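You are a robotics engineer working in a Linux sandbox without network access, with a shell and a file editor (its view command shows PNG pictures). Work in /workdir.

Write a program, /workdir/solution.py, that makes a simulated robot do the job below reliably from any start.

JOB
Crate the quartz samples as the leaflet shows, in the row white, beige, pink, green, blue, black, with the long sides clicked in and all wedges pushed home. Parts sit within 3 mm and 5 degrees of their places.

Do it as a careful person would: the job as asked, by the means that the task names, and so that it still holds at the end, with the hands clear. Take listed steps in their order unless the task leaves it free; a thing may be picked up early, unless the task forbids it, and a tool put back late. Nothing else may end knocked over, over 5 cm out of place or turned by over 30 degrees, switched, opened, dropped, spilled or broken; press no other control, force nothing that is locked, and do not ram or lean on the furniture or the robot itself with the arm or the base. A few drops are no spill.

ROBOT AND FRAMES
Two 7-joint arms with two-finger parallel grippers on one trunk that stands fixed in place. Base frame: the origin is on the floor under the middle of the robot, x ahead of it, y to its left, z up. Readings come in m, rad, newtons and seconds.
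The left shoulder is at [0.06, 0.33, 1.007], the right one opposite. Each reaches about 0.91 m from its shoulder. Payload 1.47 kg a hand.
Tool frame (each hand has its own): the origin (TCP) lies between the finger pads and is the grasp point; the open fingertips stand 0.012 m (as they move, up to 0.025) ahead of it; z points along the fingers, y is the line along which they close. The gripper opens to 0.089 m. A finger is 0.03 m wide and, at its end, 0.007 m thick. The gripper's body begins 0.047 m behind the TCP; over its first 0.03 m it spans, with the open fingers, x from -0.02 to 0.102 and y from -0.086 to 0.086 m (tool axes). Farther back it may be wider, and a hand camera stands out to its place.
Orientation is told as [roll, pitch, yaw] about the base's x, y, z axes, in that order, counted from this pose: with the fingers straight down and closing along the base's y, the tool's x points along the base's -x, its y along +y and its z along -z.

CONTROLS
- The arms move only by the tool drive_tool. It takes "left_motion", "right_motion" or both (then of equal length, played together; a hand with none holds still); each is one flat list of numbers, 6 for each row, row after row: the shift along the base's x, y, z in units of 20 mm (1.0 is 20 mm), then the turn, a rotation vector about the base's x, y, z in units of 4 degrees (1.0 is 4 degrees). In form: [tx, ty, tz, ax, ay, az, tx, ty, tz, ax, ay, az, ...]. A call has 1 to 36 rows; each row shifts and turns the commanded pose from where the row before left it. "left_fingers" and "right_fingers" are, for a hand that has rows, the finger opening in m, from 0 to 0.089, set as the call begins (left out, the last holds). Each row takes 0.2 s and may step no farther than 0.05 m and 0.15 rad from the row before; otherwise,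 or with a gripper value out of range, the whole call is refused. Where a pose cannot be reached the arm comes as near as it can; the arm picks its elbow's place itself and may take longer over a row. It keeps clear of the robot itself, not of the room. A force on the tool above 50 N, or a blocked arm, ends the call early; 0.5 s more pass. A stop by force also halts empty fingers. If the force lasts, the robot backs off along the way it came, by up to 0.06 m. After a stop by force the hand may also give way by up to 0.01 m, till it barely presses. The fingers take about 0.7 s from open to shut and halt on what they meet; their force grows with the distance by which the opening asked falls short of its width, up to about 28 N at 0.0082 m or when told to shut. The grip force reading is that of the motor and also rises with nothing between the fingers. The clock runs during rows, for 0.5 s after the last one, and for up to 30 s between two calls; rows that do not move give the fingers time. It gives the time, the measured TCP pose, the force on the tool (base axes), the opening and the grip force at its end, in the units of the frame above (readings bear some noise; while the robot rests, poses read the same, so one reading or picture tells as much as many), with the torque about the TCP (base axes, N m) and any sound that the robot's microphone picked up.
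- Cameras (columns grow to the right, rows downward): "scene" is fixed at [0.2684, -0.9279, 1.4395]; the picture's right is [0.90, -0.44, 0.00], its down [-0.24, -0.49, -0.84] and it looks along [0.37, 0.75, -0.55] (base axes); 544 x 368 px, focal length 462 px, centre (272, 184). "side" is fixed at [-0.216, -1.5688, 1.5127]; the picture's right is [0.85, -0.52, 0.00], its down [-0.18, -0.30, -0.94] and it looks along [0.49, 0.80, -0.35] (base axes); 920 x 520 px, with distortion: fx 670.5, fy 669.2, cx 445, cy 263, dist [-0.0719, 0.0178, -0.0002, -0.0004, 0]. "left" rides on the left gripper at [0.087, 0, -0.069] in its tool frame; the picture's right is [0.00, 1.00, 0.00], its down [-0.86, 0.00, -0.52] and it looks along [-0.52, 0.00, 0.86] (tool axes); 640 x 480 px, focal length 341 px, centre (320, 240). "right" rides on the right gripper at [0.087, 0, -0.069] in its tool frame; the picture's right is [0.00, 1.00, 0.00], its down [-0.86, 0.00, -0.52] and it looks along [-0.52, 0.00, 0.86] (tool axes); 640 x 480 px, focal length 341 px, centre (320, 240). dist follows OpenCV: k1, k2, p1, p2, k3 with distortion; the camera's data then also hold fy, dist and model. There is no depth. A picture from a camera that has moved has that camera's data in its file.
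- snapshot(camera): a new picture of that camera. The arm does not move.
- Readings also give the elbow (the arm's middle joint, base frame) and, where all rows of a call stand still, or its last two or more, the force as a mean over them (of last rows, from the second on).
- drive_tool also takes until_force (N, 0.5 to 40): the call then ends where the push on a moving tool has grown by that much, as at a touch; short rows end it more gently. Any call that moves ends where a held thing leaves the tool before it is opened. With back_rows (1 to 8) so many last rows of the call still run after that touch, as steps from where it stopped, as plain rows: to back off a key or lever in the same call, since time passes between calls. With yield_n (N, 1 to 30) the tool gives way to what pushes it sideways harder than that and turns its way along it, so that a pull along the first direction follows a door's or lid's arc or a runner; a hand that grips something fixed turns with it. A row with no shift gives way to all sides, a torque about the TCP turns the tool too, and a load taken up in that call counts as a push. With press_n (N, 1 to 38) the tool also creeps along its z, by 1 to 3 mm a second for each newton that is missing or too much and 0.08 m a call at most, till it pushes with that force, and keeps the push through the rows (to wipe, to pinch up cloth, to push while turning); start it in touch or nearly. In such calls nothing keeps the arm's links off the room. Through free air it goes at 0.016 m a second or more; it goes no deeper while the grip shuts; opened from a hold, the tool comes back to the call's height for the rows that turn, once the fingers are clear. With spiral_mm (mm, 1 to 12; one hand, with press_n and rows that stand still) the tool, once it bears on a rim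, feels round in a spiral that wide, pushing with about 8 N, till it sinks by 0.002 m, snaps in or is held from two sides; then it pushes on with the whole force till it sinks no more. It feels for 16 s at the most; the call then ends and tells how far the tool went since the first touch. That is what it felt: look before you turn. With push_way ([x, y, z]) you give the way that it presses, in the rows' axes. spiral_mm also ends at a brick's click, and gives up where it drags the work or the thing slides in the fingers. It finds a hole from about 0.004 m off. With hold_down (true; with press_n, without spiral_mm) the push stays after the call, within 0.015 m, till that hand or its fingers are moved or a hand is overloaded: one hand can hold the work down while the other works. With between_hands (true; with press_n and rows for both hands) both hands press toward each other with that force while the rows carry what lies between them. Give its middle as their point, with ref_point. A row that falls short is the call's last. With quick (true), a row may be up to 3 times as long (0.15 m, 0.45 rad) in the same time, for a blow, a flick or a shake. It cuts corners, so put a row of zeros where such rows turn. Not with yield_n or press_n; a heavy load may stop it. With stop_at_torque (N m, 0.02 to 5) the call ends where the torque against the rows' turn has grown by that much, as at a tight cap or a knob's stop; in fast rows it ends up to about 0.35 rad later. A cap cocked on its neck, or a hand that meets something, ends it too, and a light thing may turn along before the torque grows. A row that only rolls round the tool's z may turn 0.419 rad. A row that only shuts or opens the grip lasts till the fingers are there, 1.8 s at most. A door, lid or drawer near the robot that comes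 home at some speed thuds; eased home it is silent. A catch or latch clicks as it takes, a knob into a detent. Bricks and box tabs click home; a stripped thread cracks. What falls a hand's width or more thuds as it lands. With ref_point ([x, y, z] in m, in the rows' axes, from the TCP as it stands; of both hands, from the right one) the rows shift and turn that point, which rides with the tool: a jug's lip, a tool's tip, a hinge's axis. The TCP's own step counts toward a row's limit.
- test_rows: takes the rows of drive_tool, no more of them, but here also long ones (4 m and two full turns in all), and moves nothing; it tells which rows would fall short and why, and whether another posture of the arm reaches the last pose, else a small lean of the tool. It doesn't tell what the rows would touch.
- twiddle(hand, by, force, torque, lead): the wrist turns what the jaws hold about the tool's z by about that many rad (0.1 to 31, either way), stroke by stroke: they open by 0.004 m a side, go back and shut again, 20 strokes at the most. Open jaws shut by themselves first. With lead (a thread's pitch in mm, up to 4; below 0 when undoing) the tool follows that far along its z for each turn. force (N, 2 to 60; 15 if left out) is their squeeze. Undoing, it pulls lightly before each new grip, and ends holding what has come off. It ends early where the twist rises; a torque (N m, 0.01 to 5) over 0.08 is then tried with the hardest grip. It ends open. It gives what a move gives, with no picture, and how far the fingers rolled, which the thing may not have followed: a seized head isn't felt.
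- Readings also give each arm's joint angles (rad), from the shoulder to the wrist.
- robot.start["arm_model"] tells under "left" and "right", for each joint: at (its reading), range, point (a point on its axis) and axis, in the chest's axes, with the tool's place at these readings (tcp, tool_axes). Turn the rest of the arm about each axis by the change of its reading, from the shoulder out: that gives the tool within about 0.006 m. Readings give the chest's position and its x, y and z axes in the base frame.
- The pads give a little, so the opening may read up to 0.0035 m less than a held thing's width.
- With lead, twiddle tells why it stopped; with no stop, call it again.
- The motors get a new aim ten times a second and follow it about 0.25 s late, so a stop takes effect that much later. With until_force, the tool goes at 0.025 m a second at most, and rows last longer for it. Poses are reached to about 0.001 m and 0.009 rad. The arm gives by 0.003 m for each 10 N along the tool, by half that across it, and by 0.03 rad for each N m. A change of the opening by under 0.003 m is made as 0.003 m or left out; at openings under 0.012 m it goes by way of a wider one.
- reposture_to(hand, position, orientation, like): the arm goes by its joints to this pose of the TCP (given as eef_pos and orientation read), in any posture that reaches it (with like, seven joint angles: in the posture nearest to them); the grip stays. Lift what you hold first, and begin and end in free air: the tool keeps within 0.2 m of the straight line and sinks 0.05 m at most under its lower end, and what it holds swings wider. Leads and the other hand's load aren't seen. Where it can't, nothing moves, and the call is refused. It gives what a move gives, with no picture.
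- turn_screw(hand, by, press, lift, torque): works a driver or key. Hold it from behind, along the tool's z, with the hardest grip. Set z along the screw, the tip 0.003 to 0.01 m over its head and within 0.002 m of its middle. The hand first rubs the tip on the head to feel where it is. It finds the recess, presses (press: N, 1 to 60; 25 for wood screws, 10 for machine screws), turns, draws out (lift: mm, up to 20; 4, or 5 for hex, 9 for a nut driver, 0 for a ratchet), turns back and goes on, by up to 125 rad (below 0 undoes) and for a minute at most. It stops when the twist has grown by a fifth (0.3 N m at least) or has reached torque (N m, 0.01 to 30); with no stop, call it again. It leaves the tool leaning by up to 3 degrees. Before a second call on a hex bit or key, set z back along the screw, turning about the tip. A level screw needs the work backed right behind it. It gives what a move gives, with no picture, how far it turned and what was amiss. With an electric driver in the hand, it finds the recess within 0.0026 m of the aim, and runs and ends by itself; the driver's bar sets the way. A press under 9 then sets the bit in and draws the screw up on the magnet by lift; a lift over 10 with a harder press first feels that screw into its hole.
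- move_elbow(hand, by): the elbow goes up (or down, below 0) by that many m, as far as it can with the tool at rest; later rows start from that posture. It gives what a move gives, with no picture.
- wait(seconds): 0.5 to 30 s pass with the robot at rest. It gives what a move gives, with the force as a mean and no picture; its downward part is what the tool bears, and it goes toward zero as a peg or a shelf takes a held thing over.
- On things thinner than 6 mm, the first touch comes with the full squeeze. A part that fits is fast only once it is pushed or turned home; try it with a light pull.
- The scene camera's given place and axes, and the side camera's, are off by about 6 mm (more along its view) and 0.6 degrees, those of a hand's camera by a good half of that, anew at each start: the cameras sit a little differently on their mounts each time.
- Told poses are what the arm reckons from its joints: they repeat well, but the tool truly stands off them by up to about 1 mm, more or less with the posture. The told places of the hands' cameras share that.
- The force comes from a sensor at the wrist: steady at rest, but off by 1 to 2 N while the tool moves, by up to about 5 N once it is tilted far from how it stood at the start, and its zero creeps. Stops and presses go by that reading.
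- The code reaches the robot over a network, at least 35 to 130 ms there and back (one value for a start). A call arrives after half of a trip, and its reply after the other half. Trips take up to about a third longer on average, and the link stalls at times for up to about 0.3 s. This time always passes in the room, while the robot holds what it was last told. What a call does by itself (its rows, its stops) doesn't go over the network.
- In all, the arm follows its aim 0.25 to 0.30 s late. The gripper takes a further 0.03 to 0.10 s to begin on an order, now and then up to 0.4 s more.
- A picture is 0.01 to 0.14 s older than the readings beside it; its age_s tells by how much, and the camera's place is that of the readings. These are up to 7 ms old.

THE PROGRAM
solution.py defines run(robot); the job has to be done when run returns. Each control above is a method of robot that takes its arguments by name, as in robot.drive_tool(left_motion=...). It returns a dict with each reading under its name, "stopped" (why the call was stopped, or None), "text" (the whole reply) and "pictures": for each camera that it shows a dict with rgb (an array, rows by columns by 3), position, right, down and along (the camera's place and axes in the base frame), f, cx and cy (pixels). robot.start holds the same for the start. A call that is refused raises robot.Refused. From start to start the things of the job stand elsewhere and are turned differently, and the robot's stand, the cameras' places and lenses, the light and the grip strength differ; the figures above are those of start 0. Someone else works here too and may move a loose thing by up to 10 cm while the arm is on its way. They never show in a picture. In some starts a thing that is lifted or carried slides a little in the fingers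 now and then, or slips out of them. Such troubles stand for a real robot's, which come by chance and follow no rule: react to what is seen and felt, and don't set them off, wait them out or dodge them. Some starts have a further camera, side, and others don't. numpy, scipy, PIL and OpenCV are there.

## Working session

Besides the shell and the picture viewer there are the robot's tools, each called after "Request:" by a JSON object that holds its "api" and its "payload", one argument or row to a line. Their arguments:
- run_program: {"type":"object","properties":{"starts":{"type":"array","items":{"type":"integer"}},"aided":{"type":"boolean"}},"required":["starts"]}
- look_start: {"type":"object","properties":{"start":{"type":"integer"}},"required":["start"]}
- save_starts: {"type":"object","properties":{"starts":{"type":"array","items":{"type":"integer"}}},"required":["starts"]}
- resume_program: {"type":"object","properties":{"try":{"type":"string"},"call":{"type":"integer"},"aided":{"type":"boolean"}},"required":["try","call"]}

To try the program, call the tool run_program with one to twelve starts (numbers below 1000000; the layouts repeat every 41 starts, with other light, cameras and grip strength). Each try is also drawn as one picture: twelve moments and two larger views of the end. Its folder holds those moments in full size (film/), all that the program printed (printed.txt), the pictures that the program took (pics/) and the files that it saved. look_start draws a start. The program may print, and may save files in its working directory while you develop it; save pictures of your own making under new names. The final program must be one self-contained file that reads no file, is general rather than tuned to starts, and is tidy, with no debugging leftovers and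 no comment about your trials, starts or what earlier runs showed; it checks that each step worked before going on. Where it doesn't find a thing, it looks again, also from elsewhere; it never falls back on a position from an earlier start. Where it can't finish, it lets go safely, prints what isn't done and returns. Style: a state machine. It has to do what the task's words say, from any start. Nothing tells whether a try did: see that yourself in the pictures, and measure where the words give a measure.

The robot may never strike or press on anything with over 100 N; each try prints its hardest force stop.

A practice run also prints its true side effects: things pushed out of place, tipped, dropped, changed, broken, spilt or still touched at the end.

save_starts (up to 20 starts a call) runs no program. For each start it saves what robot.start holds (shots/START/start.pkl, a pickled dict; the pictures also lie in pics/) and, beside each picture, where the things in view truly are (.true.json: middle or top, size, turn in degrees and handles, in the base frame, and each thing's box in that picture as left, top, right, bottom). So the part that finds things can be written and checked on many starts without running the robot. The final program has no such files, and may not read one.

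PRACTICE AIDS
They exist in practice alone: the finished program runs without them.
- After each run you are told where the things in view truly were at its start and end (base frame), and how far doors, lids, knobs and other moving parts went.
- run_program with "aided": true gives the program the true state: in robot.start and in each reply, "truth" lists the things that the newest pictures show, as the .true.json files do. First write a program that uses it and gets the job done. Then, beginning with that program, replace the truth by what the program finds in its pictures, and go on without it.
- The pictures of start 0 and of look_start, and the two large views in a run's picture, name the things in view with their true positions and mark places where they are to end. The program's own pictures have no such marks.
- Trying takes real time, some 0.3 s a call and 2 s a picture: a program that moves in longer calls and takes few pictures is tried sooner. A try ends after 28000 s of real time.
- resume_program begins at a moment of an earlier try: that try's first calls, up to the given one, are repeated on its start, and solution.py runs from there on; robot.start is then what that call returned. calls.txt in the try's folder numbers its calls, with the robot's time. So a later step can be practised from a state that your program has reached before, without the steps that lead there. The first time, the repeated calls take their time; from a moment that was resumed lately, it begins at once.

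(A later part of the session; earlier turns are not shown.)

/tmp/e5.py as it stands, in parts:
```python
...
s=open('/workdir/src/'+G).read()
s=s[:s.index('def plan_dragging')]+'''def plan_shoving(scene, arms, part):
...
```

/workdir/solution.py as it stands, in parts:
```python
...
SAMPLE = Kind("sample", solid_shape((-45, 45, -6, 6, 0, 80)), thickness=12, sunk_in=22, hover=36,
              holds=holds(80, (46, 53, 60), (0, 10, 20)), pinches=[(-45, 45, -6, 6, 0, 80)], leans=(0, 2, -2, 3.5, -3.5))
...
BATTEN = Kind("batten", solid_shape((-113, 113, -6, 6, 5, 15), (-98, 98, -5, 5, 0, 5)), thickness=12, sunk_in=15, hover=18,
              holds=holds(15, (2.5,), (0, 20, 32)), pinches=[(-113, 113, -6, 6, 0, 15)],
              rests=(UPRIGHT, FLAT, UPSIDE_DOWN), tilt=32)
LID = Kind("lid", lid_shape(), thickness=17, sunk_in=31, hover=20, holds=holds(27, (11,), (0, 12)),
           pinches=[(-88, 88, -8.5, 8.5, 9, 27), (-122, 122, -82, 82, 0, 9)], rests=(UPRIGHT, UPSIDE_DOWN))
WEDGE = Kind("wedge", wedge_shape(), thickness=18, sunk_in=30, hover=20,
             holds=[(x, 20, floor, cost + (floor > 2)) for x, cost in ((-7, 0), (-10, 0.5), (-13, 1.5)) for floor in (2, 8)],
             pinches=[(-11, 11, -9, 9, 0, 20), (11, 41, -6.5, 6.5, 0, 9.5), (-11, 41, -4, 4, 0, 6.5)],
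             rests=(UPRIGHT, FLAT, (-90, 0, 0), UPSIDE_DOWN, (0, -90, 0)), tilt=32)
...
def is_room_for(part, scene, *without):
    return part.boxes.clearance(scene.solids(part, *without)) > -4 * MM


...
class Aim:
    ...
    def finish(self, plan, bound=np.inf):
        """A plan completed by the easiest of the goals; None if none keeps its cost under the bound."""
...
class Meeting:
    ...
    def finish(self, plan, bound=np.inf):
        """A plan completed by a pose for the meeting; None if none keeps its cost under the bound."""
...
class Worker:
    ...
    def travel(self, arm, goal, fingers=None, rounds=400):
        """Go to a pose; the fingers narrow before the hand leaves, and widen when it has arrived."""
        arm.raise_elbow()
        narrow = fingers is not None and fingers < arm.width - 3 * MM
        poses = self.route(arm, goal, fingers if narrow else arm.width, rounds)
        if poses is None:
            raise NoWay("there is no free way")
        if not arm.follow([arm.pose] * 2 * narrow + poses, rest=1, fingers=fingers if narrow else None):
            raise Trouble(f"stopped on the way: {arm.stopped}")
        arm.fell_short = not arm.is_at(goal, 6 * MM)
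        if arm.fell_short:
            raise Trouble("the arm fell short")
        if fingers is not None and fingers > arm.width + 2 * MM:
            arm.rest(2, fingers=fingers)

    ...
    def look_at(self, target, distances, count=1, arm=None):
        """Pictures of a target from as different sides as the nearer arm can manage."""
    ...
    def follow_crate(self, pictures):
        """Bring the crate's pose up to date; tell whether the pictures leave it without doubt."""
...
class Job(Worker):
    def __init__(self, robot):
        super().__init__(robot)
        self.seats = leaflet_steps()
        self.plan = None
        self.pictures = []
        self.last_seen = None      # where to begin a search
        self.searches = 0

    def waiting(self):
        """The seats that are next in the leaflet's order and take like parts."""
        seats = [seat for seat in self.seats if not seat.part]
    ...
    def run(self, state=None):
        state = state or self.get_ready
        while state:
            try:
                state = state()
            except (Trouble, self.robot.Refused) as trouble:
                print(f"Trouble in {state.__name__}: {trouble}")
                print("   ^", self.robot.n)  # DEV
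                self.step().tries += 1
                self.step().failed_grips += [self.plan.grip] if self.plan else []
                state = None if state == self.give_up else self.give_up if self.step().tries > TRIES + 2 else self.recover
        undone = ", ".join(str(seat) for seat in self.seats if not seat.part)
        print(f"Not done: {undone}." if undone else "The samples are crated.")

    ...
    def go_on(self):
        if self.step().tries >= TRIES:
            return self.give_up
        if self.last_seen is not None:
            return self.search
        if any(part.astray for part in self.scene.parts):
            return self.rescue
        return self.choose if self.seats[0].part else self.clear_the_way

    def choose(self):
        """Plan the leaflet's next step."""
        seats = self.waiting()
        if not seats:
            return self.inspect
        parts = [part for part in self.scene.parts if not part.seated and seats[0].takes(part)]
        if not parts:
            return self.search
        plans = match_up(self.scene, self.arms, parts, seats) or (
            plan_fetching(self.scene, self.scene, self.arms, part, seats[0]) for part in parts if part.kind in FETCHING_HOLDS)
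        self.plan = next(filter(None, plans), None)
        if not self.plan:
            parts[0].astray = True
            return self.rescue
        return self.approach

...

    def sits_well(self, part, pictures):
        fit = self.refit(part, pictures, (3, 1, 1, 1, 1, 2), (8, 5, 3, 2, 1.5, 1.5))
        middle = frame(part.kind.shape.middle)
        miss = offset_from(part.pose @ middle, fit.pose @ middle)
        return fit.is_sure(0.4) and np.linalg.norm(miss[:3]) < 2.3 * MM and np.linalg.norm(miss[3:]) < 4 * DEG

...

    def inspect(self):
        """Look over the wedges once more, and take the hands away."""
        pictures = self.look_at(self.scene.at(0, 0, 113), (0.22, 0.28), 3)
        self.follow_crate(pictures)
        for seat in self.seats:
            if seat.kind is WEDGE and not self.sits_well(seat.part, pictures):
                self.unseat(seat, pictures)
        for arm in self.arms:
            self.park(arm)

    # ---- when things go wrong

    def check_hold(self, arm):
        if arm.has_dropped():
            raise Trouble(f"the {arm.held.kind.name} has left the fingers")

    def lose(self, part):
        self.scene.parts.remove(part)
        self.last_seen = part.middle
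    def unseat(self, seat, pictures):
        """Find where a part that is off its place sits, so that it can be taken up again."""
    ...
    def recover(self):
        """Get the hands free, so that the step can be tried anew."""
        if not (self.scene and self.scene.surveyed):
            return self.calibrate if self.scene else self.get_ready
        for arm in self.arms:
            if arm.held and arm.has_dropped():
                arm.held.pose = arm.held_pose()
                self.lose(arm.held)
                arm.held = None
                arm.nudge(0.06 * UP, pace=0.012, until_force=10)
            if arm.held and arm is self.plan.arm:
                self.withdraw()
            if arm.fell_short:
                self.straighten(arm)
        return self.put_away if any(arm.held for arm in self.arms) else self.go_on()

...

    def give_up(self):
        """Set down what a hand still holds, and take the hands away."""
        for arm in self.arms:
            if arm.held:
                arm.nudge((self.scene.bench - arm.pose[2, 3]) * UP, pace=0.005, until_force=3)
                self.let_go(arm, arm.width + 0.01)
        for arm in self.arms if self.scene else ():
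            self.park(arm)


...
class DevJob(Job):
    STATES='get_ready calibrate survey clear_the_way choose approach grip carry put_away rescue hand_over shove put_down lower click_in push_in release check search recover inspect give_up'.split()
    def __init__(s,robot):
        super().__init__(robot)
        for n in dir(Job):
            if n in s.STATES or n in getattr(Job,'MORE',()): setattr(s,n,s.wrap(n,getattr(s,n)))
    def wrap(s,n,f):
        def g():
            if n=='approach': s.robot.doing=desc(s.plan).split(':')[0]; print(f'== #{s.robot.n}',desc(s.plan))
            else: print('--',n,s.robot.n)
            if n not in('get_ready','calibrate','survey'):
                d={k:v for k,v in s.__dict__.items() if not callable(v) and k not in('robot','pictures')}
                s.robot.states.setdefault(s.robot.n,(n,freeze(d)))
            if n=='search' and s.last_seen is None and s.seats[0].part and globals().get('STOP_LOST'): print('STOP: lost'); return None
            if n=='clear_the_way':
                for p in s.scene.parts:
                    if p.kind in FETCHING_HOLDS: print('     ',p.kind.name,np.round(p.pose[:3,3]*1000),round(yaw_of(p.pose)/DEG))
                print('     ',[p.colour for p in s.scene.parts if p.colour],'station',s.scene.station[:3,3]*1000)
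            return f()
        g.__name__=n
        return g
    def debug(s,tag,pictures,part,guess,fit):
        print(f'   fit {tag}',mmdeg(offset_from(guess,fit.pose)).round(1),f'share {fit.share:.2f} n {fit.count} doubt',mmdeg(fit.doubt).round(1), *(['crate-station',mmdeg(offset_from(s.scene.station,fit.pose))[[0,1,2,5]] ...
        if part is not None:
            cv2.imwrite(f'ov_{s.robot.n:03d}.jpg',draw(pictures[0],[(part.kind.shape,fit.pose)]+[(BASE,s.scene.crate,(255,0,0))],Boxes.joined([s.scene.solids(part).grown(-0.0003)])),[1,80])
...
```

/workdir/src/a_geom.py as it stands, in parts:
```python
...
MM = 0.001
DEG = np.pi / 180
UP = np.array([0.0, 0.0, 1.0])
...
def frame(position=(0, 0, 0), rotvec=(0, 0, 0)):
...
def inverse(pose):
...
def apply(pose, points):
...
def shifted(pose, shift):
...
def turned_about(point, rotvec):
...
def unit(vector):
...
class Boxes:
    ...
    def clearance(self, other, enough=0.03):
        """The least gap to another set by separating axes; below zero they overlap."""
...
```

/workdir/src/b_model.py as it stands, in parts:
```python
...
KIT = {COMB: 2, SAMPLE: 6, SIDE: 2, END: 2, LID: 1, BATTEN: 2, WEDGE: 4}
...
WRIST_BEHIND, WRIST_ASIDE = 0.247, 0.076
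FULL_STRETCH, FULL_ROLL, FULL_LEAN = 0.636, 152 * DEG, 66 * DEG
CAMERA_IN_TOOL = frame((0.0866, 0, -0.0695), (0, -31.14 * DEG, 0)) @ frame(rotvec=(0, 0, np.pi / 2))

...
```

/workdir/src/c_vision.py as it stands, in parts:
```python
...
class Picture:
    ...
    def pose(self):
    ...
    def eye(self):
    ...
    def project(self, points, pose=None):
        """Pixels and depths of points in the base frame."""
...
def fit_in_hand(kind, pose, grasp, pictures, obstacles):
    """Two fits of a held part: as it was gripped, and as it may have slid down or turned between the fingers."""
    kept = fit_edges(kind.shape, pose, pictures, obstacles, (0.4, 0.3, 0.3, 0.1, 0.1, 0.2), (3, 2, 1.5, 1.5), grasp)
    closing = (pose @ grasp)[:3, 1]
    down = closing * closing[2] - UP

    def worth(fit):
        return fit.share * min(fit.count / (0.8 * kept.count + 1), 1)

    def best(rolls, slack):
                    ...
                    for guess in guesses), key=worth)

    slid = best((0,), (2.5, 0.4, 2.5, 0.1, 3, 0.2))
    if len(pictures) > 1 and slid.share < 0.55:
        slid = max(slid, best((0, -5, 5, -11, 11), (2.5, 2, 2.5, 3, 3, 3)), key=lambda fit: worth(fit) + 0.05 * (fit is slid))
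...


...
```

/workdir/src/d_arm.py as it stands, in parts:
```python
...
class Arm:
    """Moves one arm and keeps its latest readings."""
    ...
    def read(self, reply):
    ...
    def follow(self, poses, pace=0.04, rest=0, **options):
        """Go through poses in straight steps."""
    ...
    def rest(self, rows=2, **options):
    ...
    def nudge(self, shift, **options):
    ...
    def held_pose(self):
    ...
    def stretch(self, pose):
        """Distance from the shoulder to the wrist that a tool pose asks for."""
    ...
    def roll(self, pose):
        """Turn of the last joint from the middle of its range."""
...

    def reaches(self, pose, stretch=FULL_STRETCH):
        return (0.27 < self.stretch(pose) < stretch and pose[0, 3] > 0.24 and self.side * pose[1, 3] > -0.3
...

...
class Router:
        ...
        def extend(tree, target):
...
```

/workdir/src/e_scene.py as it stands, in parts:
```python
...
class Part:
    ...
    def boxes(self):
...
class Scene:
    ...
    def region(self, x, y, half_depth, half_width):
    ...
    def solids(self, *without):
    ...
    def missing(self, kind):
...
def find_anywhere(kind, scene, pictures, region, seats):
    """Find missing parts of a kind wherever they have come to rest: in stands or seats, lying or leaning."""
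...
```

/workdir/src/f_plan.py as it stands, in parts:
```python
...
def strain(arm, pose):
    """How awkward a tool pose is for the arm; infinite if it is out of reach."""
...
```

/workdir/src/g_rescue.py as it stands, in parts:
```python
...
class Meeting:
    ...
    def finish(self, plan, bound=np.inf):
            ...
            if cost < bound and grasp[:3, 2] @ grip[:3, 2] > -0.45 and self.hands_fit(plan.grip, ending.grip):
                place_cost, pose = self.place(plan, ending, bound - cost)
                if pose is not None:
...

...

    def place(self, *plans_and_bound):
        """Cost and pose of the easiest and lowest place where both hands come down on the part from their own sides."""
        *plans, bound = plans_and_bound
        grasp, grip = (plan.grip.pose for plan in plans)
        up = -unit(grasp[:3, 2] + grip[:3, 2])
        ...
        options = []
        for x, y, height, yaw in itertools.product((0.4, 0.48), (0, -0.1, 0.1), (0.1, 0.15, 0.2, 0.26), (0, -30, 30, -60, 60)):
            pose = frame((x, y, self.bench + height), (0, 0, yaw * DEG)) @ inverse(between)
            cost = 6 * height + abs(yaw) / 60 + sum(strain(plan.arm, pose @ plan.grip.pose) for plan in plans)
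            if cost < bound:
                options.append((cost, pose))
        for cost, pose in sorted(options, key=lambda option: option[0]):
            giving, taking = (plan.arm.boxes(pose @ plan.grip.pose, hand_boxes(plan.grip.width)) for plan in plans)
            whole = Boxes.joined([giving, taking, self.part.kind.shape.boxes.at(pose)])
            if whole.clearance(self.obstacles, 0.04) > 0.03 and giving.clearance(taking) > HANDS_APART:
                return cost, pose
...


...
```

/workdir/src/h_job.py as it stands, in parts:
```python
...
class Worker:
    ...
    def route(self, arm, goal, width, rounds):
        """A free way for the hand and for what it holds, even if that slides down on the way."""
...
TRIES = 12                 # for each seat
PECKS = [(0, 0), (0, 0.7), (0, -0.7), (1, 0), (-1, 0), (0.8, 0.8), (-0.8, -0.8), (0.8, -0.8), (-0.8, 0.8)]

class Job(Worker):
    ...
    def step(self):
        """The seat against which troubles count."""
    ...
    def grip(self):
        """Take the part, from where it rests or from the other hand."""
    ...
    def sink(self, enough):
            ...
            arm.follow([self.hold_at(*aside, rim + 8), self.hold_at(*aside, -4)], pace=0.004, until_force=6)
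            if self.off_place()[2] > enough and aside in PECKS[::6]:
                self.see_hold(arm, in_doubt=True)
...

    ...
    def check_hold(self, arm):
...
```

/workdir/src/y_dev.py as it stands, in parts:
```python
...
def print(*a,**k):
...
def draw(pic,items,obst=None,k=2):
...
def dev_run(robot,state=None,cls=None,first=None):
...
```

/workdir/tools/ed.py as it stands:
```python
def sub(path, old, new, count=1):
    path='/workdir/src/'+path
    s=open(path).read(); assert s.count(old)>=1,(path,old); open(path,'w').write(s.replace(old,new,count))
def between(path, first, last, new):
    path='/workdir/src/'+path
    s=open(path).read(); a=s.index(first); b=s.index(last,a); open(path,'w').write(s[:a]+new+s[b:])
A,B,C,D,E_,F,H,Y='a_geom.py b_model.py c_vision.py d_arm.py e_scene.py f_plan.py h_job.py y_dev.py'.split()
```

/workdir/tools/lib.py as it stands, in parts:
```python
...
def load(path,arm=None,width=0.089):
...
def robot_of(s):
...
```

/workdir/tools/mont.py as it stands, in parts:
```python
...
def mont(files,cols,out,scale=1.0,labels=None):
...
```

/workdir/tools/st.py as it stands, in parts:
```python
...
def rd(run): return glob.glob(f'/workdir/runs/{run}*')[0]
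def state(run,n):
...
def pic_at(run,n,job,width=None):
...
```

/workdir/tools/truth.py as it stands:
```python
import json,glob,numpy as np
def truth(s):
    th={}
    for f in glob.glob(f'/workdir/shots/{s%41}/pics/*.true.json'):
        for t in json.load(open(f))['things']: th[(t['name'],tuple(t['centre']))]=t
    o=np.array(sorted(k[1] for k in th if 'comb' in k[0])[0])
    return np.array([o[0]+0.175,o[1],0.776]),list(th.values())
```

```bash
cd /workdir; sed -e 's/ g=[0-9.]* T=[^]]*]//' runs/026_start40/log.txt | cut -c1-170 | awk '/rescue 215/,/search 22/' | head -14;  sed -e 's/ g=[0-9.]* T=[^]]*]//' runs/026_start40/log.txt | cut -c1-170 | awk '/rescue 237/,/release/'; ls runs/026_start40/*.jpg | tr '\n' ' '
```

```text
-- rescue 215
== #215 SHOVE fetch sample fetch-astray w0: right tilt-29 lean-46 tw0 x71 z59 open10 cost5.5
   #216 t=476 l19  [ 549.6  560.8 1069.1] F=[-0.3, -0.6, -0.5] w=88.8  J=[ -7  11 -21  88   6  79  -6]
   #217 t=480 r18 fingers=0.01 [ 480.4 -131.1  854.9] F=[0.0, -0.5, 0.1] w=9.5  J=[ 19   1   7 143 -26  20  49]
   fit part [ 0.8 -0.6 -0.4 -0.1 -0.2 -0.1] share 0.75 n 56 doubt [0.1 0.6 0.5 0.4 0.3 0.5]
-- shove 218
   #219 t=482 r3 fingers=0.0 [ 480.4 -131.2  854.9] F=[-0.3, -0.4, 0.0] w=0.0  J=[ 19   1   7 143 -26  20  49]
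   #220 t=483 r3  [ 487.4 -130.7  834.4] F=[-0.3, -0.3, 0.1] w=0.0  J=[ 19   5   6 142 -31  17  53]
   #221 t=485 r8 force=4 [ 501.3 -131.   797.8] F=[-0.2, -0.3, 0.2] w=0.0  J=[ 25  13  -2 139 -37  12  58]
   #222 t=492 r28 force=6 [ 635.9 -130.8  798. ] F=[-0.2, -0.3, 0.2] w=0.0  J=[ 15  30   4 112 -25  21  41]
   #223 t=494 r10  [ 598.3 -130.8  882.1] F=[-0.4, -0.4, 0.0] w=0.0  J=[ 14  15   8 119 -20  29  37]
-- search 223
-- rescue 237
== #237 HAND fetch sample fetch-astray w80: right tilt90 lean-70 tw0 x29 z40 open89 cost6.6
   #238 t=561 l21  [ 548.7  561.  1070.1] F=[-0.4, 0.0, -0.6] w=88.8  J=[ 13  14 -46  88  12  80 -10]
   #239 t=565 r18  [ 710.8 -122.1  815.5] F=[-0.3, -0.4, 0.2] w=88.8  J=[ 19  40   0  92 -14  31  33]
   fit part [-1.5 -0.1  0.7 -0.   0.1  0. ] share 0.66 n 70 doubt [0.2 0.4 0.1 0.5 0.2 0.4]
-- grip 240
   #241 t=567 r3  [ 716.4 -122.4  796.1] F=[-0.6, -0.4, -0.4] w=88.8  J=[ 19  43   0  91 -15  29  33]
   #242 t=569 r8 force=4 [ 730.2 -122.8  759.8] F=[-0.3, -0.4, 0.0] w=88.8  J=[ 19  49  -1  86 -15  26  33]
   #243 t=570 r3 fingers=0.0 [ 730.  -122.9  759.8] F=[-1.3, -1.0, 1.0] w=80.1  J=[ 19  49  -1  87 -15  26  33]
   #244 t=574 r16 force=20 [ 730.  -123.6  831.8] F=[-0.2, -0.5, -2.0] w=80.1  J=[ 18  41   1  87 -13  34  31]
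-- carry 244
   #245 t=582 r36  [371.5  93.5 951.1] F=[-0.3, 0.8, -1.9] w=80.1  J=[  36   -4   22  139   65    7 -175]
   #246 t=586 r7  [371.4  93.1 870.2] F=[-0.3, 0.4, -2.0] w=80.1  J=[ 169  -20 -114  147   15  -17 -141]
   fit crate [ 0.  0.  0.  0.  0. -0.] share 0.12 n 6 doubt [1.5 1.5 0.7 0.  0.  0.7] crate-station [-0.1 -0.3  0.3  0.1]
   fit hand 1 0.69 35 slid 0.81 36 [-0.7  0.1  0.5 -0.   2.5 -0. ] 
   #248 t=588.0 move_elbow pos=[ 548.6  560.9 1070.2] left J=[ 13  14 -46  88  12  80 -10] None
   #249 t=592 l15  [427.  177.6 978.5] F=[-1.6, 0.1, 2.2] w=88.8  J=[ 28  -5 -28 127  41  80  21]
   #251 t=595 l15  [ 548.4  560.3 1069.2] F=[-0.1, -0.4, -0.3] w=88.8  J=[ 13  14 -45  88  11  80 -10]
   fit crate across [ 0.2  0.  -0.   0.  -0.  -0. ] share 0.68 n 12 doubt [0.6 1.5 0.7 0.  0.  0.4] crate-station [ 0.1 -0.3  0.2  0.1]
   fit hand 2 0.44 118 slid 0.48 119 [ 1.8  0.1 -0.2  0.   0.4 -0. ] ACROSS
      kept 251 None
   fit part [ 0.4  0.1  0.3 -0.   0.  -0. ] share 0.44 n 118 doubt [0.1 0.2 0.2 0.1 0.1 0.2]
-- hand_over 251
== #251 black sample fetch-astray w12: left tilt8 lean0 tw0 x-21 z72 open36 cost1.6
   #252 t=601.4 move_elbow pos=[ 548.4  560.2 1069.2] left J=[ 13  14 -45  88  11  80 -10] None
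   #253 t=607 l22 fingers=0.036 [431.2 145.4 944.9] F=[-1.3, -0.7, 1.5] w=36.4  J=[ 32  -6 -26 134  47  67 -60]
   fit part [ 1.9  0.3  0.9 -0.2 -0.   0.1] share 0.66 n 57 doubt [0.6 0.3 1.1 0.3 0.3 0.3]
-- grip 254
   #255 t=608 l3  [426.6 132.8 931.1] F=[-1.7, -0.6, 2.2] w=36.4  J=[ 32  -5 -25 135  49  64 -60]
   #256 t=610 l8 force=4 [420.6 105.4 903.6] F=[-1.7, -0.6, 1.9] w=36.4  J=[ 35  -1 -22 137  54  59 -63]
   #257 t=612 l3 fingers=0.0 [420.6 105.5 903.6] F=[-2.0, -0.6, 2.0] w=12.0  J=[ 35  -1 -22 137  54  59 -63]
   #258 t=613 r3 fingers=0.089 [371.3  93.2 870.3] F=[-0.3, 0.5, 0.0] w=88.8  J=[ 169  -19 -115  147   15  -17 -141]
   #259 t=615 r6  [355.1  56.6 915. ] F=[-0.5, 0.5, -0.2] w=88.8  J=[ 120  -16  -68  154    9   -9 -134]
   #260 t=615.8 move_elbow pos=[355.3  56.7 915.3] right J=[ 120  -16  -68  154    9   -9 -134] None
   #261 t=624 r36  [ 536.7 -519.  1059.3] F=[-0.4, -0.4, -0.3] w=88.8  J=[ 17   6 -42  97   8  76 -17]
   #262 t=625 r5  [ 549.3 -559.2 1069.3] F=[-0.3, -0.4, -0.1] w=88.8  J=[ 13  14 -44  88  11  80 -10]
-- carry 262
   #263 t=633 l36  [554.2 -60.9 951.7] F=[-0.8, -0.3, -1.9] w=12.0  J=[  49   28  -12   85    0   62 -141]
   #264 t=635 l4  [554.3 -61.2 914.8] F=[-0.2, -0.6, -2.3] w=12.0  J=[  48   29  -11   88    0   57 -141]
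   fit crate [-0.1  0.6  0.1 -0.   0.   0.2] share 0.71 n 244 doubt [0.1 0.1 0.3 0.  0.  0.1] crate-station [-0.2  0.3  0.4  0.3]
   fit hand 1 0.51 45 slid 0.75 44 [-0.5  0.3  2.5  0.  -0.3  0. ] 
   #266 t=636.2 move_elbow pos=[ 549.3 -559.2 1069.3] right J=[ 12  14 -44  88  11  80 -10] None
   #267 t=641 r19  [ 549.1 -166.9  969.8] F=[-0.3, 0.7, -0.1] w=88.8  J=[ 25   5 -27 125  70  65  37]
   #269 t=645 r19  [ 549.5 -560.  1069.9] F=[-0.5, -0.1, -0.1] w=88.8  J=[ 13  14 -45  87  12  81 -10]
   fit crate across [ 1.1 -0.5  0.   0.  -0.  -0.3] share 0.75 n 208 doubt [0.1 0.5 0.3 0.  0.  0.1] crate-station [ 0.9 -0.2  0.4  0. ]
   fit hand 2 0.45 101 slid 0.66 100 [ 0.7  0.9  1.5 -0.8 -0.1 -1.8] ACROSS
   SLID 269 black sample
   fit part [-0.4  2.3 -1.5  0.5 -0.1  1.9] share 0.66 n 100 doubt [0.1 0.2 0.1 0.2 0.1 0.5]
-- lower 269
   #270 t=652 l16 force=6 [555.3 -61.7 876.5] F=[0.0, 0.1, -1.7] w=12.0 row 13 : FORCE J=[  49   32  -12   91    2   52 -142]
   at [ 1.1  1.1 18.3  0.4 -0.3  0.3]
   fit crate [-0.  -0.2  0.   0.  -0.   0.1] share 0.62 n 169 doubt [0.1 0.1 0.2 0.  0.  0.1] crate-station [-0.3  0.1  0.4  0.4]
   fit hand 1 0.62 46 slid 0.68 46 [ 0.2 -0.1 -0.6 -0.   0.   0. ] 
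   #272 t=654.0 move_elbow pos=[ 549.5 -559.9 1069.9] right J=[ 13  14 -45  87  12  81 -10] None
   #273 t=658 r19  [ 548.9 -166.6  929.6] F=[-0.4, 0.6, -0.2] w=88.8  J=[ 25  10 -27 126  75  65  31]
   #275 t=663 r19  [ 548.8 -559.4 1070.3] F=[-0.3, -0.2, -0.1] w=88.8  J=[ 13  14 -45  88  11  80 -10]
   fit crate across [ 1.1 -0.3  0.1 -0.  -0.  -0.2] share 0.71 n 169 doubt [0.2 0.5 0.2 0.  0.  0.1] crate-station [ 0.8 -0.2  0.5  0.1]
   fit hand 2 0.47 100 slid 0.68 99 [ 0.6 -0.2 -0.9  0.   0.2 -0. ] ACROSS
      kept 275 black sample
   fit part [-0.1  0.   0.3  0.   0.   0. ] share 0.47 n 100 doubt [0.2 0.1 0.2 0.1 0.1 0.2]
   at [ 0.8  1.3 18.7  0.4 -0.2  0.3]
peck 275 black sample 18.7
   #276 t=665 l3  [554.1 -62.3 884.8] F=[0.0, -0.3, -2.3] w=12.0  J=[  49   31  -11   91    2   52 -143]
   #277 t=667 l9 force=6 [554.1 -60.9 876.6] F=[-0.1, -0.1, -1.6] w=12.0 row 6 : FORCE J=[  48   32  -11   91    2   51 -143]
   at [ 0.7  1.8 18.   0.3 -0.1  0.2]
   at [ 0.7  1.8 18.   0.3 -0.1  0.2]
peck 277 black sample 18.0
   #278 t=668 l3  [554.1 -61.1 884.3] F=[0.1, -0.2, -2.5] w=12.0  J=[  48   31  -11   91    2   52 -143]
   #279 t=670 l9 force=6 [553.7 -62.  877.4] F=[-0.4, 0.6, -2.3] w=12.0 row 5 : FORCE J=[  48   31  -10   92    1   51 -142]
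   at [ 0.4  0.6 18.9  0.1 -0.2  0.5]
   at [ 0.4  0.6 18.9  0.1 -0.2  0.5]
peck 279 black sample 18.9
   #280 t=671 l3  [553.  -63.3 885.8] F=[-0.4, -0.4, -2.6] w=12.0  J=[  48   31  -10   91    1   52 -143]
   #281 t=673 l9 force=6 [554.5 -61.7 858.1] F=[-0.5, 0.6, -0.7] w=12.0 row 9 : FORCE J=[  47   33  -10   92    1   50 -142]
   at [ 0.7  1.5 -0.6  0.6  0.1  0.4]
   at [ 0.7  1.5 -0.6  0.6  0.1  0.4]
-- release 281
runs/026_start40/ov_218.jpg runs/026_start40/ov_240.jpg runs/026_start40/ov_251.jpg runs/026_start40/ov_254.jpg runs/026_start40/ov_269.jpg runs/026_start40/ov_275.jpg runs/026_start40/ov_284.jpg 
```

```bash
cd /workdir; cat > /tmp/q.py <<'EOF'
exec(open('/workdir/tools/lib.py').read())
R=robot_of(0); arm=Arm(R,'right'); M=R.start['arm_model']['right']
at=np.array(M['at']); P=np.array(M['point']); AX=np.array(M['axis'])
print(np.degrees(M['range']).round().tolist())
def fk(q):
    T=np.eye(4); pts=[]
    for k in range(7):
        pts.append(apply(T,P[k])); T=T@turned_about(P[k],AX[k]*(q[k]-at[k]))
    tool=frame(M['tcp']); tool[:3,:3]=np.array(M['tool_axes']).T
    C=frame(R.start['chest position']); C[:3,:3]=np.array(R.start['chest axes']).T
    return C@T@tool,apply(C,np.array(pts))
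def bend(arm,pose):
    axis=pose[:3,2]; way=pose[:3,3]-WRIST_BEHIND*axis-arm.shoulder
    flat=math.hypot(way[0],way[1]); dip=np.interp(math.hypot(flat,way[2]),(0.3,0.45,0.6,0.7),D)*DEG-math.atan2(way[2],flat)
    return math.acos(axis@np.r_[way[:2]/flat*math.cos(dip),-math.sin(dip)])
rng=np.random.default_rng(0); S=[]
for _ in range(6000):
    q=np.radians([rng.uniform(-20,60),rng.uniform(-25,60),rng.normal(0,8),rng.uniform(30,150),rng.uniform(-90,90),rng.uniform(0,70),0])
    T,pts=fk(q)
    if T[2,2]<-0.4 and 0.74<T[2,3]<1.1: S.append((q,T))
def res(d):
    global D; D=d
    return [bend(arm,T)/DEG-q[5]/DEG*d[4] if 0 else 0 for q,T in S]
for q in ([36,-4,22,139,65,7,-175],[19,1,7,143,-26,20,49],[25,27,0,81,0,0,0],[25,50,0,50,0,0,0],[25,0,0,140,0,0,0],[25,20,0,110,0,0,0]):
    T,pts=fk(np.radians(q)); axis=T[:3,2]; way=T[:3,3]-WRIST_BEHIND*axis-arm.shoulder
    print(q,T[:3,3],axis,'dist',np.linalg.norm(way).round(3),'stretch',round(arm.stretch(T),3),'angle axis-way',np.degrees(np.arccos(unit(way)@axis)).round(1),'roll',round(arm.roll(T)/DEG))
def res(d):
    global D; D=d
    return [bend(arm,T)/DEG-q[5]/DEG for q,T in S]
r=least_squares(res,[60,45,30,10]); print(r.x,np.std(r.fun),np.percentile(r.fun,[2,50,98]),len(S))
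lo=np.array([q[5] for q,T in S])<np.radians(15); print(np.percentile(r.fun[lo]+np.array([q[5] for q,T in S])[lo]/DEG,[2,50,90,98]))
EOF
python3 /tmp/q.py
```

```text
[[-175.0, 175.0], [-116.0, 118.0], [-175.0, 175.0], [-3.0, 181.0], [-175.0, 175.0], [-95.0, 178.0], [-175.0, 175.0]]
[36, -4, 22, 139, 65, 7, -175] [0.3733 0.0898 0.9477] [ 0.2738  0.6091 -0.7443] dist 0.385 stretch 0.315 angle axis-way 68.9 roll 123
[19, 1, 7, 143, -26, 20, 49] [ 0.4795 -0.1313  0.852 ] [ 0.3379  0.0002 -0.9412] dist 0.398 stretch 0.322 angle axis-way 84.2 roll -30
[25, 27, 0, 81, 0, 0, 0] [0.774  0.0033 1.2081] [ 0.8618  0.4023 -0.309 ] dist 0.619 stretch 0.568 angle axis-way 44.7 roll 0
[25, 50, 0, 50, 0, 0, 0] [0.8442 0.0361 1.204 ] [ 0.8923  0.4166 -0.1736] dist 0.667 stretch 0.631 angle axis-way 31.1 roll 0
[25, 0, 0, 140, 0, 0, 0] [ 0.5577 -0.0978  0.9472] [ 0.5825  0.2718 -0.7661] dist 0.411 stretch 0.342 angle axis-way 68.4 roll 0
[25, 20, 0, 110, 0, 0, 0] [ 0.6943 -0.034   1.0032] [ 0.6942  0.324  -0.6428] dist 0.534 stretch 0.472 angle axis-way 56.9 roll 0
[70.938  60.8737 46.8945 27.5728] 3.617785391144536 [-5.9472  1.284   9.621 ] 1868
[ 3.9747 12.0015 17.9135 20.3509]
```

```bash
cd /workdir; cat > /tmp/e6.py <<'EOF'
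exec(open('/workdir/tools/ed.py').read())
G='g_rescue.py'
sub(D,'''    def reaches(self, pose, stretch''','''    def bend(self, pose):
        """Angle between the forearm and the hand, with the elbow up; a straight wrist makes the arm swing."""
        way = pose[:3, 3] - WRIST_BEHIND * pose[:3, 2] - self.shoulder
        dip = np.interp(np.linalg.norm(way), *FOREARM_DIP) - math.asin(unit(way)[2])
        return math.acos(pose[:3, 2] @ np.r_[math.cos(dip) * unit(way[:2]), -math.sin(dip)])

    def reaches(self, pose, stretch''')
sub(B,'CAMERA_IN_TOOL =','FOREARM_DIP = (0.3, 0.45, 0.6, 0.7), np.array([71, 61, 47, 28]) * DEG    # by distance, below the line from shoulder to wrist\nCAMERA_IN_TOOL =')
between(G,'    def place(self','        grasp, grip = (plan','''    def place(self, plans, bound):
        """Cost and pose of the easiest and lowest place where both hands come down on the part from their own sides."""
''')
sub(G,'self.place(plan, ending, bound - cost)','self.place((plan, ending), bound - cost)')
between(G,'        for x, y, height, yaw in','        for cost, pose in sorted(options','''        for x, y, height, yaw in itertools.product((0.4, 0.48), (0, -0.1, 0.1), (0.1, 0.15, 0.2, 0.26), (0, -30, 30, -60, 60)):
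            pose = frame((x, y, self.bench + height), (0, 0, yaw * DEG)) @ inverse(between)
            cost = 6 * height + abs(yaw) / 60
            for plan in plans:
                tool = pose @ plan.grip.pose
                cost += strain(plan.arm, tool) + (max(40 - plan.arm.bend(tool) / DEG, 0) / 12) ** 2
            if cost < bound:
                options.append((cost, pose))
''')
sub(C,'slid.share < 0.55:','slid.share < 0.42:')
sub(H,'PECKS = [(0, 0), (0, 0.7), (0, -0.7), (1, 0), (-1, 0), (0.8, 0.8), (-0.8, -0.8), (0.8, -0.8), (-0.8, 0.8)]',
 'PECKS = [(0, 0), (0, 0.7), (0, -0.7), (1, 0), (-1, 0), (0, 1.5), (0, -1.5), (0.9, 0.9), (-0.9, -0.9), (0.9, -0.9), (-0.9, 0.9)]')
sub(H,'PECKS[::6]','PECKS[::7]')
EOF
python3 /tmp/e6.py
cat > src/z_drop.py <<'EOF'
class Dropper(DevJob):
    """Lets each part fall once, by opening the fingers at a chosen share of its way."""
    def carry(s):
        plan=s.plan; arm=plan.arm; key=s.seats.index(s.step())
        done=s.__dict__.setdefault('dropped',set())
        if plan.seat and key in DROPS and key not in done:
            done.add(key); share=DROPS[key]
            poses=s.route(arm,shifted(plan.goal,plan.entry)@arm.grasp,arm.width,400)
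            cut=poses[:int(share*len(poses))]
            if cut: arm.follow(cut,rest=1)
            print('DROP',s.robot.n,plan.seat,share,np.round(arm.held_pose()[:3,3]*1000))
            arm.rest(2,fingers=arm.width+0.004); arm.nudge(0.045*UP,pace=0.02); arm.rest(3,fingers=0)
            s.check_hold(arm)
        return super().carry()
    def check(s):
        nxt=super().check()
        return nxt if sum(bool(x.part) for x in s.seats)<UNTIL else None
def run(robot):
    dev_run(robot,globals().get('STATE'),Dropper,first=globals().get('FIRST'))
STOP_LOST=True
EOF
python3 - <<'EOF'
import pickle
for r in ('022_start8','019_start25'):
    st=pickle.load(open(f'/workdir/runs/{r}/states.pkl','rb')); print(r,[n for n in st if st[n][0] in('choose','clear_the_way')])
EOF
```

```text
022_start8 [37, 61, 76, 92, 108, 124, 140, 156, 175, 193, 219, 234, 249, 265, 280, 295, 313, 334, 354, 370, 386]
019_start25 [39, 53, 64, 79, 94, 109, 123, 139, 155, 171, 185, 208, 226, 244, 261, 270, 289, 303, 319, 335, 350, 365, 380]
```

```bash
cd /workdir; tools/build.sh z_drop 019_start25 53; echo 'DROPS={0:0,1:1.0,2:0,3:0.5,4:1.0,5:0.75,6:0.25,7:1.0}; UNTIL=8' >> solution.py
```

```text
2580 solution.pyresume at 53 clear_the_way
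```

Request:
{"api": "resume_program", "payload": {
  "try": "019_start25",
  "call": 53
}}

```text
start 25: the program ran to its end; ended at 962 s after 285 calls; force stops 0; side effects: none; picture: runs/027_start25/film.png
truly, at the start (base frame, m): notched comb middle [0.4, 0.07, 0.766], turned -90.0 degrees; short crate end middle [0.462, 0.38, 0.798], turned 0.0 degrees; padded batten middle [0.715, 0.531, 0.747], turned -4.0 degrees; notched comb middle [0.444, 0.07, 0.766], turned -90.0 degrees; short crate end middle [0.638, 0.38, 0.798], turned 0.0 degrees; padded batten middle [0.79, 0.09, 0.747], turned 54.0 degrees; white quartz sample middle [0.575, -0.145, 0.786], turned -90.0 degrees; beige quartz sample middle [0.425, -0.145, 0.786], turned -90.0 degrees; pink quartz sample middle [0.675, -0.145, 0.786], turned -90.0 degrees; green quartz sample middle [0.475, -0.145, 0.786], turned -90.0 degrees; blue quartz sample middle [0.625, -0.145, 0.786], turned -90.0 degrees; black quartz sample middle [0.525, -0.145, 0.786], turned -90.0 degrees; slotted crate lid middle [0.567, -0.373, 0.753], turned 109.0 degrees; red crate wedge middle [0.54, 0.549, 0.75], turned 146.0 degrees; red crate wedge middle [0.378, 0.286, 0.75], turned 174.0 degrees; red crate wedge middle [0.524, 0.301, 0.75], turned 24.0 degrees
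truly, at the end (base frame, m): notched comb middle [0.549, 0.07, 0.785], turned -91.0 degrees; short crate end middle [0.462, 0.38, 0.798], turned 0.0 degrees; padded batten middle [0.715, 0.531, 0.747], turned -4.0 degrees; notched comb middle [0.601, 0.07, 0.785], turned 89.0 degrees; short crate end middle [0.638, 0.38, 0.798], turned 0.0 degrees; padded batten middle [0.707, 0.262, 0.747], turned 0.0 degrees; white quartz sample middle [0.576, 0.152, 0.824], turned -1.0 degrees; beige quartz sample middle [0.576, 0.12, 0.824], turned 0.0 degrees; pink quartz sample middle [0.575, 0.089, 0.824], turned 179.0 degrees; green quartz sample middle [0.571, 0.065, 0.841], turned -1.0 degrees; blue quartz sample middle [0.625, -0.145, 0.786], turned -90.0 degrees; black quartz sample middle [0.525, -0.145, 0.786], turned -90.0 degrees; slotted crate lid middle [0.567, -0.373, 0.753], turned 109.0 degrees; red crate wedge middle [0.54, 0.549, 0.75], turned 146.0 degrees; red crate wedge middle [0.378, 0.286, 0.75], turned 174.0 degrees; red crate wedge middle [0.524, 0.301, 0.75], turned 24.0 degrees
== #53 fetch batten: left tilt31 lean-10 tw-15 x-4 z33 open47 cost3.4
STOCK batten False 0 [707.9 263.9 747.3] [-0.  0.  1.]
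DROP 70 far comb 0 [446.  70. 791.]
Trouble in carry: the comb has left the fingers
   ^ 73
STOCK comb False 22 [445.9  69.1 766.6] [-0.    0.01  1.  ]
DROP 113 near comb 1.0 [550.  70. 799.]
Trouble in carry: the comb has left the fingers
   ^ 116
STOCK comb True 10 [550.3  69.3 785.6] [-0.  0.  1.]
== #133 near comb fetch-astray w9: left tilt0 lean0 tw0 x-0 z45 open33 cost0.0
   fit hand 2 0.63 413 slid 0.64 414 [-0.1  0.1  0.3 -0.  -0.3  0.1] ACROSS
DROP 158 white sample 0 [ 577. -145.  803.]
Trouble in carry: the sample has left the fingers
   ^ 161
STOCK sample False 22 [ 577.5 -145.9  785.9] [0.   0.01 1.  ]
DROP 201 beige sample 0.5 [486. -41. 867.]
   #202 t=544 l2 fingers=0.016 [485.  -41.2 937. ] F=[0.3, -0.7, 0.5] w=15.6 heard: thud
Trouble in carry: the sample has left the fingers
   ^ 204
STOCK sample True 0 [366.5 -57.1 745.1] [-0.01  1.    0.  ]
== #221 HAND fetch sample fetch-astray w80: right tilt90 lean-70 tw0 x-31 z40 open89 cost5.2
   fit hand 2 0.52 132 slid 0.69 132 [ 0.1  0.2 -1.1 -0.   0.3  0. ] ACROSS
== #233 beige sample fetch-astray w12: left tilt0 lean0 tw0 x10 z70 open36 cost0.3
   fit hand 2 0.64 122 slid 0.68 122 [-0.3  0.3 -0.3  0.   0.6  0.1] ACROSS
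DROP 258 pink sample 1.0 [576.  86. 842.]
Trouble in carry: the sample has left the fingers
   ^ 261
STOCK sample True 22 [579.9  85.6 823.7] [-0.  0.  1.]
== #279 pink sample fetch-astray w12: left tilt0 lean0 tw0 x0 z70 open22 cost0.5
   fit hand 2 0.54 115 slid 0.64 114 [ 0.7  0.3 -1.1  0.  -0.8  0.1] ACROSS
   SLID 292 pink sample
DROP 304 green sample 0.75 [571.  42. 867.]
Trouble in carry: the sample has left the fingers
   ^ 307
STOP: lost
Not done: green sample, blue sample, black sample, far long side, near long side, right end, left end, far batten, near batten, lid, far right wedge, far left wedge, near right wedge, near left wedge.
real 873.4834866523743
```

```bash
cd /workdir; grep -E '^-- (search|choose)' runs/027_start25/log.txt | tail -4; grep snapshot runs/027_start25/calls.txt | tail -12 | cut -d' ' -f1 | tr '\n' ' '; cat > tools/t20.py <<'EOF'
# t20 RUN SEARCHCALL [k]: rerun the finder on the pictures of a search
exec(open('/workdir/tools/st.py').read())
run,n=sys.argv[1],int(sys.argv[2])
st=pickle.load(open(rd(run)+'/states.pkl','rb')); nxt=min([k for k in st if k>n],default=10**6)
calls=[c for c in (int(l.split()[0]) for l in open(rd(run)+'/calls.txt') if 'snapshot' in l) if n<c<=nxt]
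J=state(run,n); sc=J.scene
if not any(map(sc.missing,KIT)): J=state(run,min(k for k in st if k>n and st[k][0]!='x')); sc=J.scene
pics=[pic_at(run,c,J,0.089) for c in calls]
J0=state(run,n); x,y,z=apply(inverse(sc.station),J0.last_seen)/MM; region=sc.region(x,y,0.22,0.22)
kind=[k for k in KIT if sc.missing(k)][0]; known=sc.solids(); t=time.time()
_add=add_best; FITS=[]
def add_best(kind,fits,scene,pictures):
    FITS.extend(sorted(fits,key=lambda fit:(0.3-fit.share)*fit.count**0.25)); return _add(kind,fits,scene,pictures)
_l=lines_in_space; L=[]
def lines_in_space(*a): L.extend(_l(*a)); return L
find_anywhere(kind,sc,pics,region,[s for s in J.seats if not s.part])
seen=[]
for f in FITS:
    m=apply(f.pose,kind.shape.middle)
    if len(seen)<4 and all(np.linalg.norm(m-s)>0.002 for s in seen):
        seen.append(m); print(round(f.share,2),f.count,m.round(4),f.pose[2,:3].round(2),round(kind.shape.boxes.at(f.pose).clearance(known)*1000,1))
print(calls,len(FITS),'%.0fs'%(time.time()-t))
if len(sys.argv)>3:
    ims=[]; c=seen[0] if sys.argv[3]=='b' else np.array(eval(sys.argv[3]))
    for p in pics:
        im=draw(p,[(kind.shape,FITS[0].pose)],known,1)
        for k,(e,w) in enumerate(L[:20]):
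            a,b=p.project(e)[0]; cv2.line(im,tuple(a.astype(int)),tuple(b.astype(int)),(0,0,255),1)
        u,v=np.clip(p.project(c)[0],(160,160),(480,320)).astype(int); ims.append(im[v-160:v+160,u-160:u+160])
    mont(ims,3,'/tmp/m.jpg')
EOF
python3 tools/t20.py 027_start25 308 '(0.571,0.065,0.841)'
```

```text
-- search 308
-- search 323
-- choose 338
-- search 338
311 313 315 317 321 323 326 328 330 332 336 338 0.78 167 [ 0.6253 -0.1464  0.7853] [-0.    0.01  1.  ] -12.5
0.71 271 [ 0.5255 -0.1455  0.785 ] [-0. -0.  1.] -12.2
0.66 367 [0.5721 0.0639 0.8403] [-0.    0.51 -0.86] -4.7
0.62 152 [0.4215 0.0824 0.7384] [0.   1.   0.07] -10.4
[311, 313, 315, 317, 321, 323] 111 19s
```

View /tmp/m.jpg

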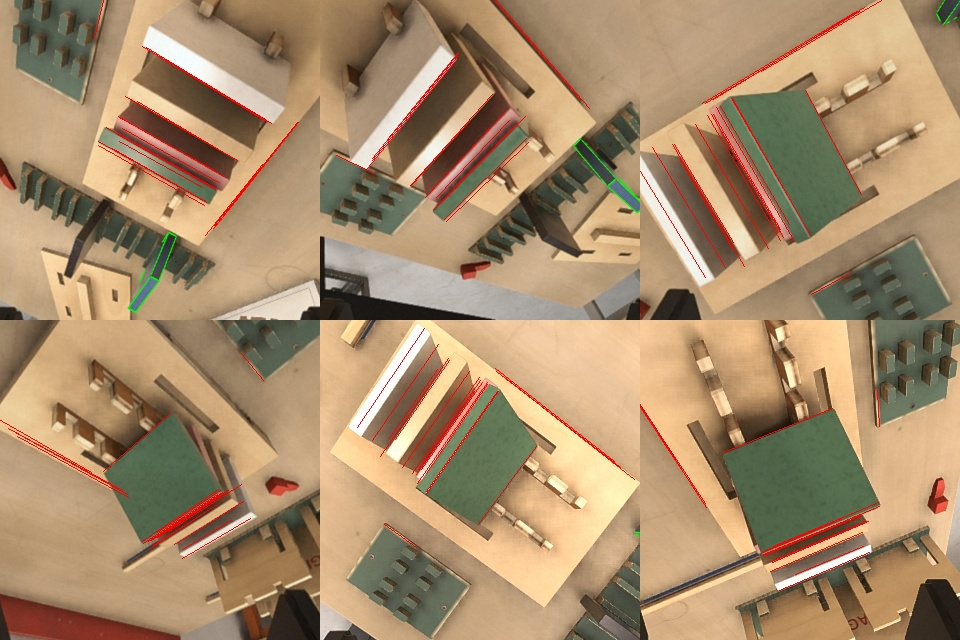

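```bash
cd /workdir; cat > /tmp/e7.py <<'EOF'
exec(open('/workdir/tools/ed.py').read())
sub(E_,'> -4 * MM\n','> -6.5 * MM\n')
sub(H,'''        self.searches = 0

    def waiting''','''        self.searches = 0
        self.shaken = False        # something has gone wrong since the crate was last looked over

    def waiting''')
sub(H,'''            return self.rescue
        return self.choose if''','''            return self.rescue
        if self.shaken or not self.waiting():
            return self.inspect
        return self.choose if''')
sub(H,'''        if not seats:
            return self.inspect
''','')
sub(H,'''    def sits_well(self, part, pictures):''','''    def sits_well(self, part, pictures, within=2.3 * MM):''')
sub(H,'< 2.3 * MM and np.linalg.norm(miss[3:])','< within and np.linalg.norm(miss[3:])')
between(H,'    def inspect(self):','    # ---- when things go wrong','''    def inspect(self):
        """Look over the loose parts that lie open in the crate: after a trouble, and at the end."""
        filled = [seat for seat in self.seats if seat.part and seat.kind in (SAMPLE, BATTEN, LID, WEDGE)]
        seats = [seat for seat in filled if seat.kind is filled[-1].kind]
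        if seats:
            pictures = self.look_at(np.mean([seat.part.middle for seat in seats], 0), (0.22, 0.28), 3)
            self.follow_crate(pictures)
            for seat in seats:
                if not self.sits_well(seat.part, pictures, 2.8 * MM):
                    self.unseat(seat, pictures)
        self.shaken = False
        return self.go_on() if self.waiting() else self.finish

''')
sub(H,'''            return self.calibrate if self.scene else self.get_ready
''','''            return self.calibrate if self.scene else self.get_ready
        self.shaken = True
''')
sub(H,'''    def give_up(self):
        """Set down what a hand still holds, and take the hands away."""''','''    def finish(self):
        """Set down what a hand may still hold, and take the hands away."""''')
sub(H,'self.give_up','self.finish',10)
sub(Y,'inspect give_up','inspect finish')
EOF
python3 /tmp/e7.py; tools/build.sh z_drop 027_start25 308; echo 'DROPS={6:0.25,7:1.0,8:0,9:1.0,10:0.5,11:1.0}; UNTIL=12' >> solution.py
```

```text
2585 solution.pyresume at 308 search
```

Request:
{"api": "resume_program", "payload": {
  "try": "027_start25",
  "call": 308
}}

```text
start 25: the program crashed; ended at 905 s after 15 calls; force stops 0; side effects: none; picture: runs/028_start25/film.png
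truly, at the start (base frame, m): notched comb middle [0.4, 0.07, 0.766], turned -90.0 degrees; short crate end middle [0.462, 0.38, 0.798], turned 0.0 degrees; padded batten middle [0.715, 0.531, 0.747], turned -4.0 degrees; notched comb middle [0.444, 0.07, 0.766], turned -90.0 degrees; short crate end middle [0.638, 0.38, 0.798], turned 0.0 degrees; padded batten middle [0.79, 0.09, 0.747], turned 54.0 degrees; white quartz sample middle [0.575, -0.145, 0.786], turned -90.0 degrees; beige quartz sample middle [0.425, -0.145, 0.786], turned -90.0 degrees; pink quartz sample middle [0.675, -0.145, 0.786], turned -90.0 degrees; green quartz sample middle [0.475, -0.145, 0.786], turned -90.0 degrees; blue quartz sample middle [0.625, -0.145, 0.786], turned -90.0 degrees; black quartz sample middle [0.525, -0.145, 0.786], turned -90.0 degrees; slotted crate lid middle [0.567, -0.373, 0.753], turned 109.0 degrees; red crate wedge middle [0.54, 0.549, 0.75], turned 146.0 degrees; red crate wedge middle [0.378, 0.286, 0.75], turned 174.0 degrees; red crate wedge middle [0.524, 0.301, 0.75], turned 24.0 degrees
truly, at the end (base frame, m): notched comb middle [0.549, 0.07, 0.785], turned -91.0 degrees; short crate end middle [0.462, 0.38, 0.798], turned 0.0 degrees; padded batten middle [0.715, 0.531, 0.747], turned -4.0 degrees; notched comb middle [0.601, 0.07, 0.785], turned 89.0 degrees; short crate end middle [0.638, 0.38, 0.798], turned 0.0 degrees; padded batten middle [0.707, 0.262, 0.747], turned 0.0 degrees; white quartz sample middle [0.576, 0.152, 0.824], turned -1.0 degrees; beige quartz sample middle [0.576, 0.12, 0.824], turned 0.0 degrees; pink quartz sample middle [0.575, 0.089, 0.824], turned 179.0 degrees; green quartz sample middle [0.571, 0.065, 0.841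], turned -1.0 degrees; blue quartz sample middle [0.625, -0.145, 0.786], turned -90.0 degrees; black quartz sample middle [0.525, -0.145, 0.786], turned -90.0 degrees; slotted crate lid middle [0.567, -0.373, 0.753], turned 109.0 degrees; red crate wedge middle [0.54, 0.549, 0.75], turned 146.0 degrees; red crate wedge middle [0.378, 0.286, 0.75], turned 174.0 degrees; red crate wedge middle [0.524, 0.301, 0.75], turned 24.0 degrees
STOCK sample True 70 [572.1  63.9 840.6] [-0.    0.51  0.86]
== #323 fetch sample fetch-astray w12: right tilt-50 lean0 tw0 x66 z33 open22 cost6.3
real 65.9248366355896
Traceback (most recent call last):
  File "solution.py", line 2583, in run
    dev_run(robot,globals().get('STATE'),Dropper,first=globals().get('FIRST'))
    ~~~~~~~^^^^^^^^^^^^^^^^^^^^^^^^^^^^^^^^^^^^^^^^^^^^^^^^^^^^^^^^^^^^^^^^^^^
  File "solution.py", line 2563, in dev_run
    try: job.run(st)
         ~~~~~~~^^^^
  File "solution.py", line 1998, in run
    state = state()
  File "solution.py", line 2543, in g
    return f()
  File "solution.py", line 2096, in approach
    self.travel(arm, shifted(plan.pick, plan.run_up), plan.opening)
    ~~~~~~~~~~~^^^^^^^^^^^^^^^^^^^^^^^^^^^^^^^^^^^^^^^^^^^^^^^^^^^^
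  File "solution.py", line 1863, in travel
    if not arm.follow([arm.pose] * 2 * narrow + poses, rest=1, fingers=fingers if narrow else None):
                      ~~~~~~~~~~~~~~~^~~~~~~~
TypeError: can't multiply sequence by non-int of type 'numpy.bool'
```

```bash
cd /workdir; python3 - <<'EOF'
exec(open('/workdir/tools/ed.py').read())
sub(H,'narrow = fingers is not None and fingers < arm.width - 3 * MM','narrow = fingers is not None and bool(fingers < arm.width - 3 * MM)')
EOF
grep -n '\] \* ' src/[a-h]*.py | grep -v 'MM\|\* np\|rest\|count' | cut -c1-170; tools/build.sh z_drop 027_start25 308; echo 'DROPS={6:0.25,7:1.0,8:0,9:1.0,10:0.5,11:1.0}; UNTIL=12' >> solution.py
```

```text
src/c_vision.py:112:    grid = pixels[:, None] + offsets[:, None] * normals[:, None]
src/c_vision.py:165:            pull = np.c_[normals, -(normals * local[:, :2]).sum(1) / local[:, 2]] * picture.focal / local[:, 2:]
src/c_vision.py:227:            seen.append((picture, BASE.points[index][good], (pixels + miss[:, None] * normals)[good], normals[good]))
src/c_vision.py:314:        depths = (normals[j] @ (second.eye - first.eye))[:, None] / ((rays[i] * normals[j, None]).sum(2) + 1e-12)
src/c_vision.py:315:        ends = first.eye + depths[..., None] * rays[i]
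src/c_vision.py:321:        ends = ends[:, :1] + shares[..., None] * (ends[:, 1:] - ends[:, :1])
src/c_vision.py:324:    points = ends[:, :1] + np.linspace(0.05, 0.95, 7)[:, None] * (ends[:, 1:] - ends[:, :1])
src/c_vision.py:329:        along = np.abs((picture.line_map[rows, columns] * unit(pixels[:, -1:] - pixels[:, :1])).sum(2))
src/e_scene.py:39:        where = ["far"] * int(x > 0) + ["near"] * int(x < 0) + ["left"] * int(y > 0) + ["right"] * int(y < 0)
src/f_plan.py:158:    in_the_way = Boxes.joined([obstacles] + [part.boxes] * part.astray)
src/h_job.py:327:        arm.grasp = plan.grip.pose @ frame(miss[:3] * (1, 0, 1), miss[3:] * (0, 1, 0))
src/h_job.py:423:        part.pose, part.fetched = shifted(plan.goal, (part.pose - plan.goal)[:3, 3] * (1, 1, 0)), not part.astray
2585 solution.pyresume at 308 search
```

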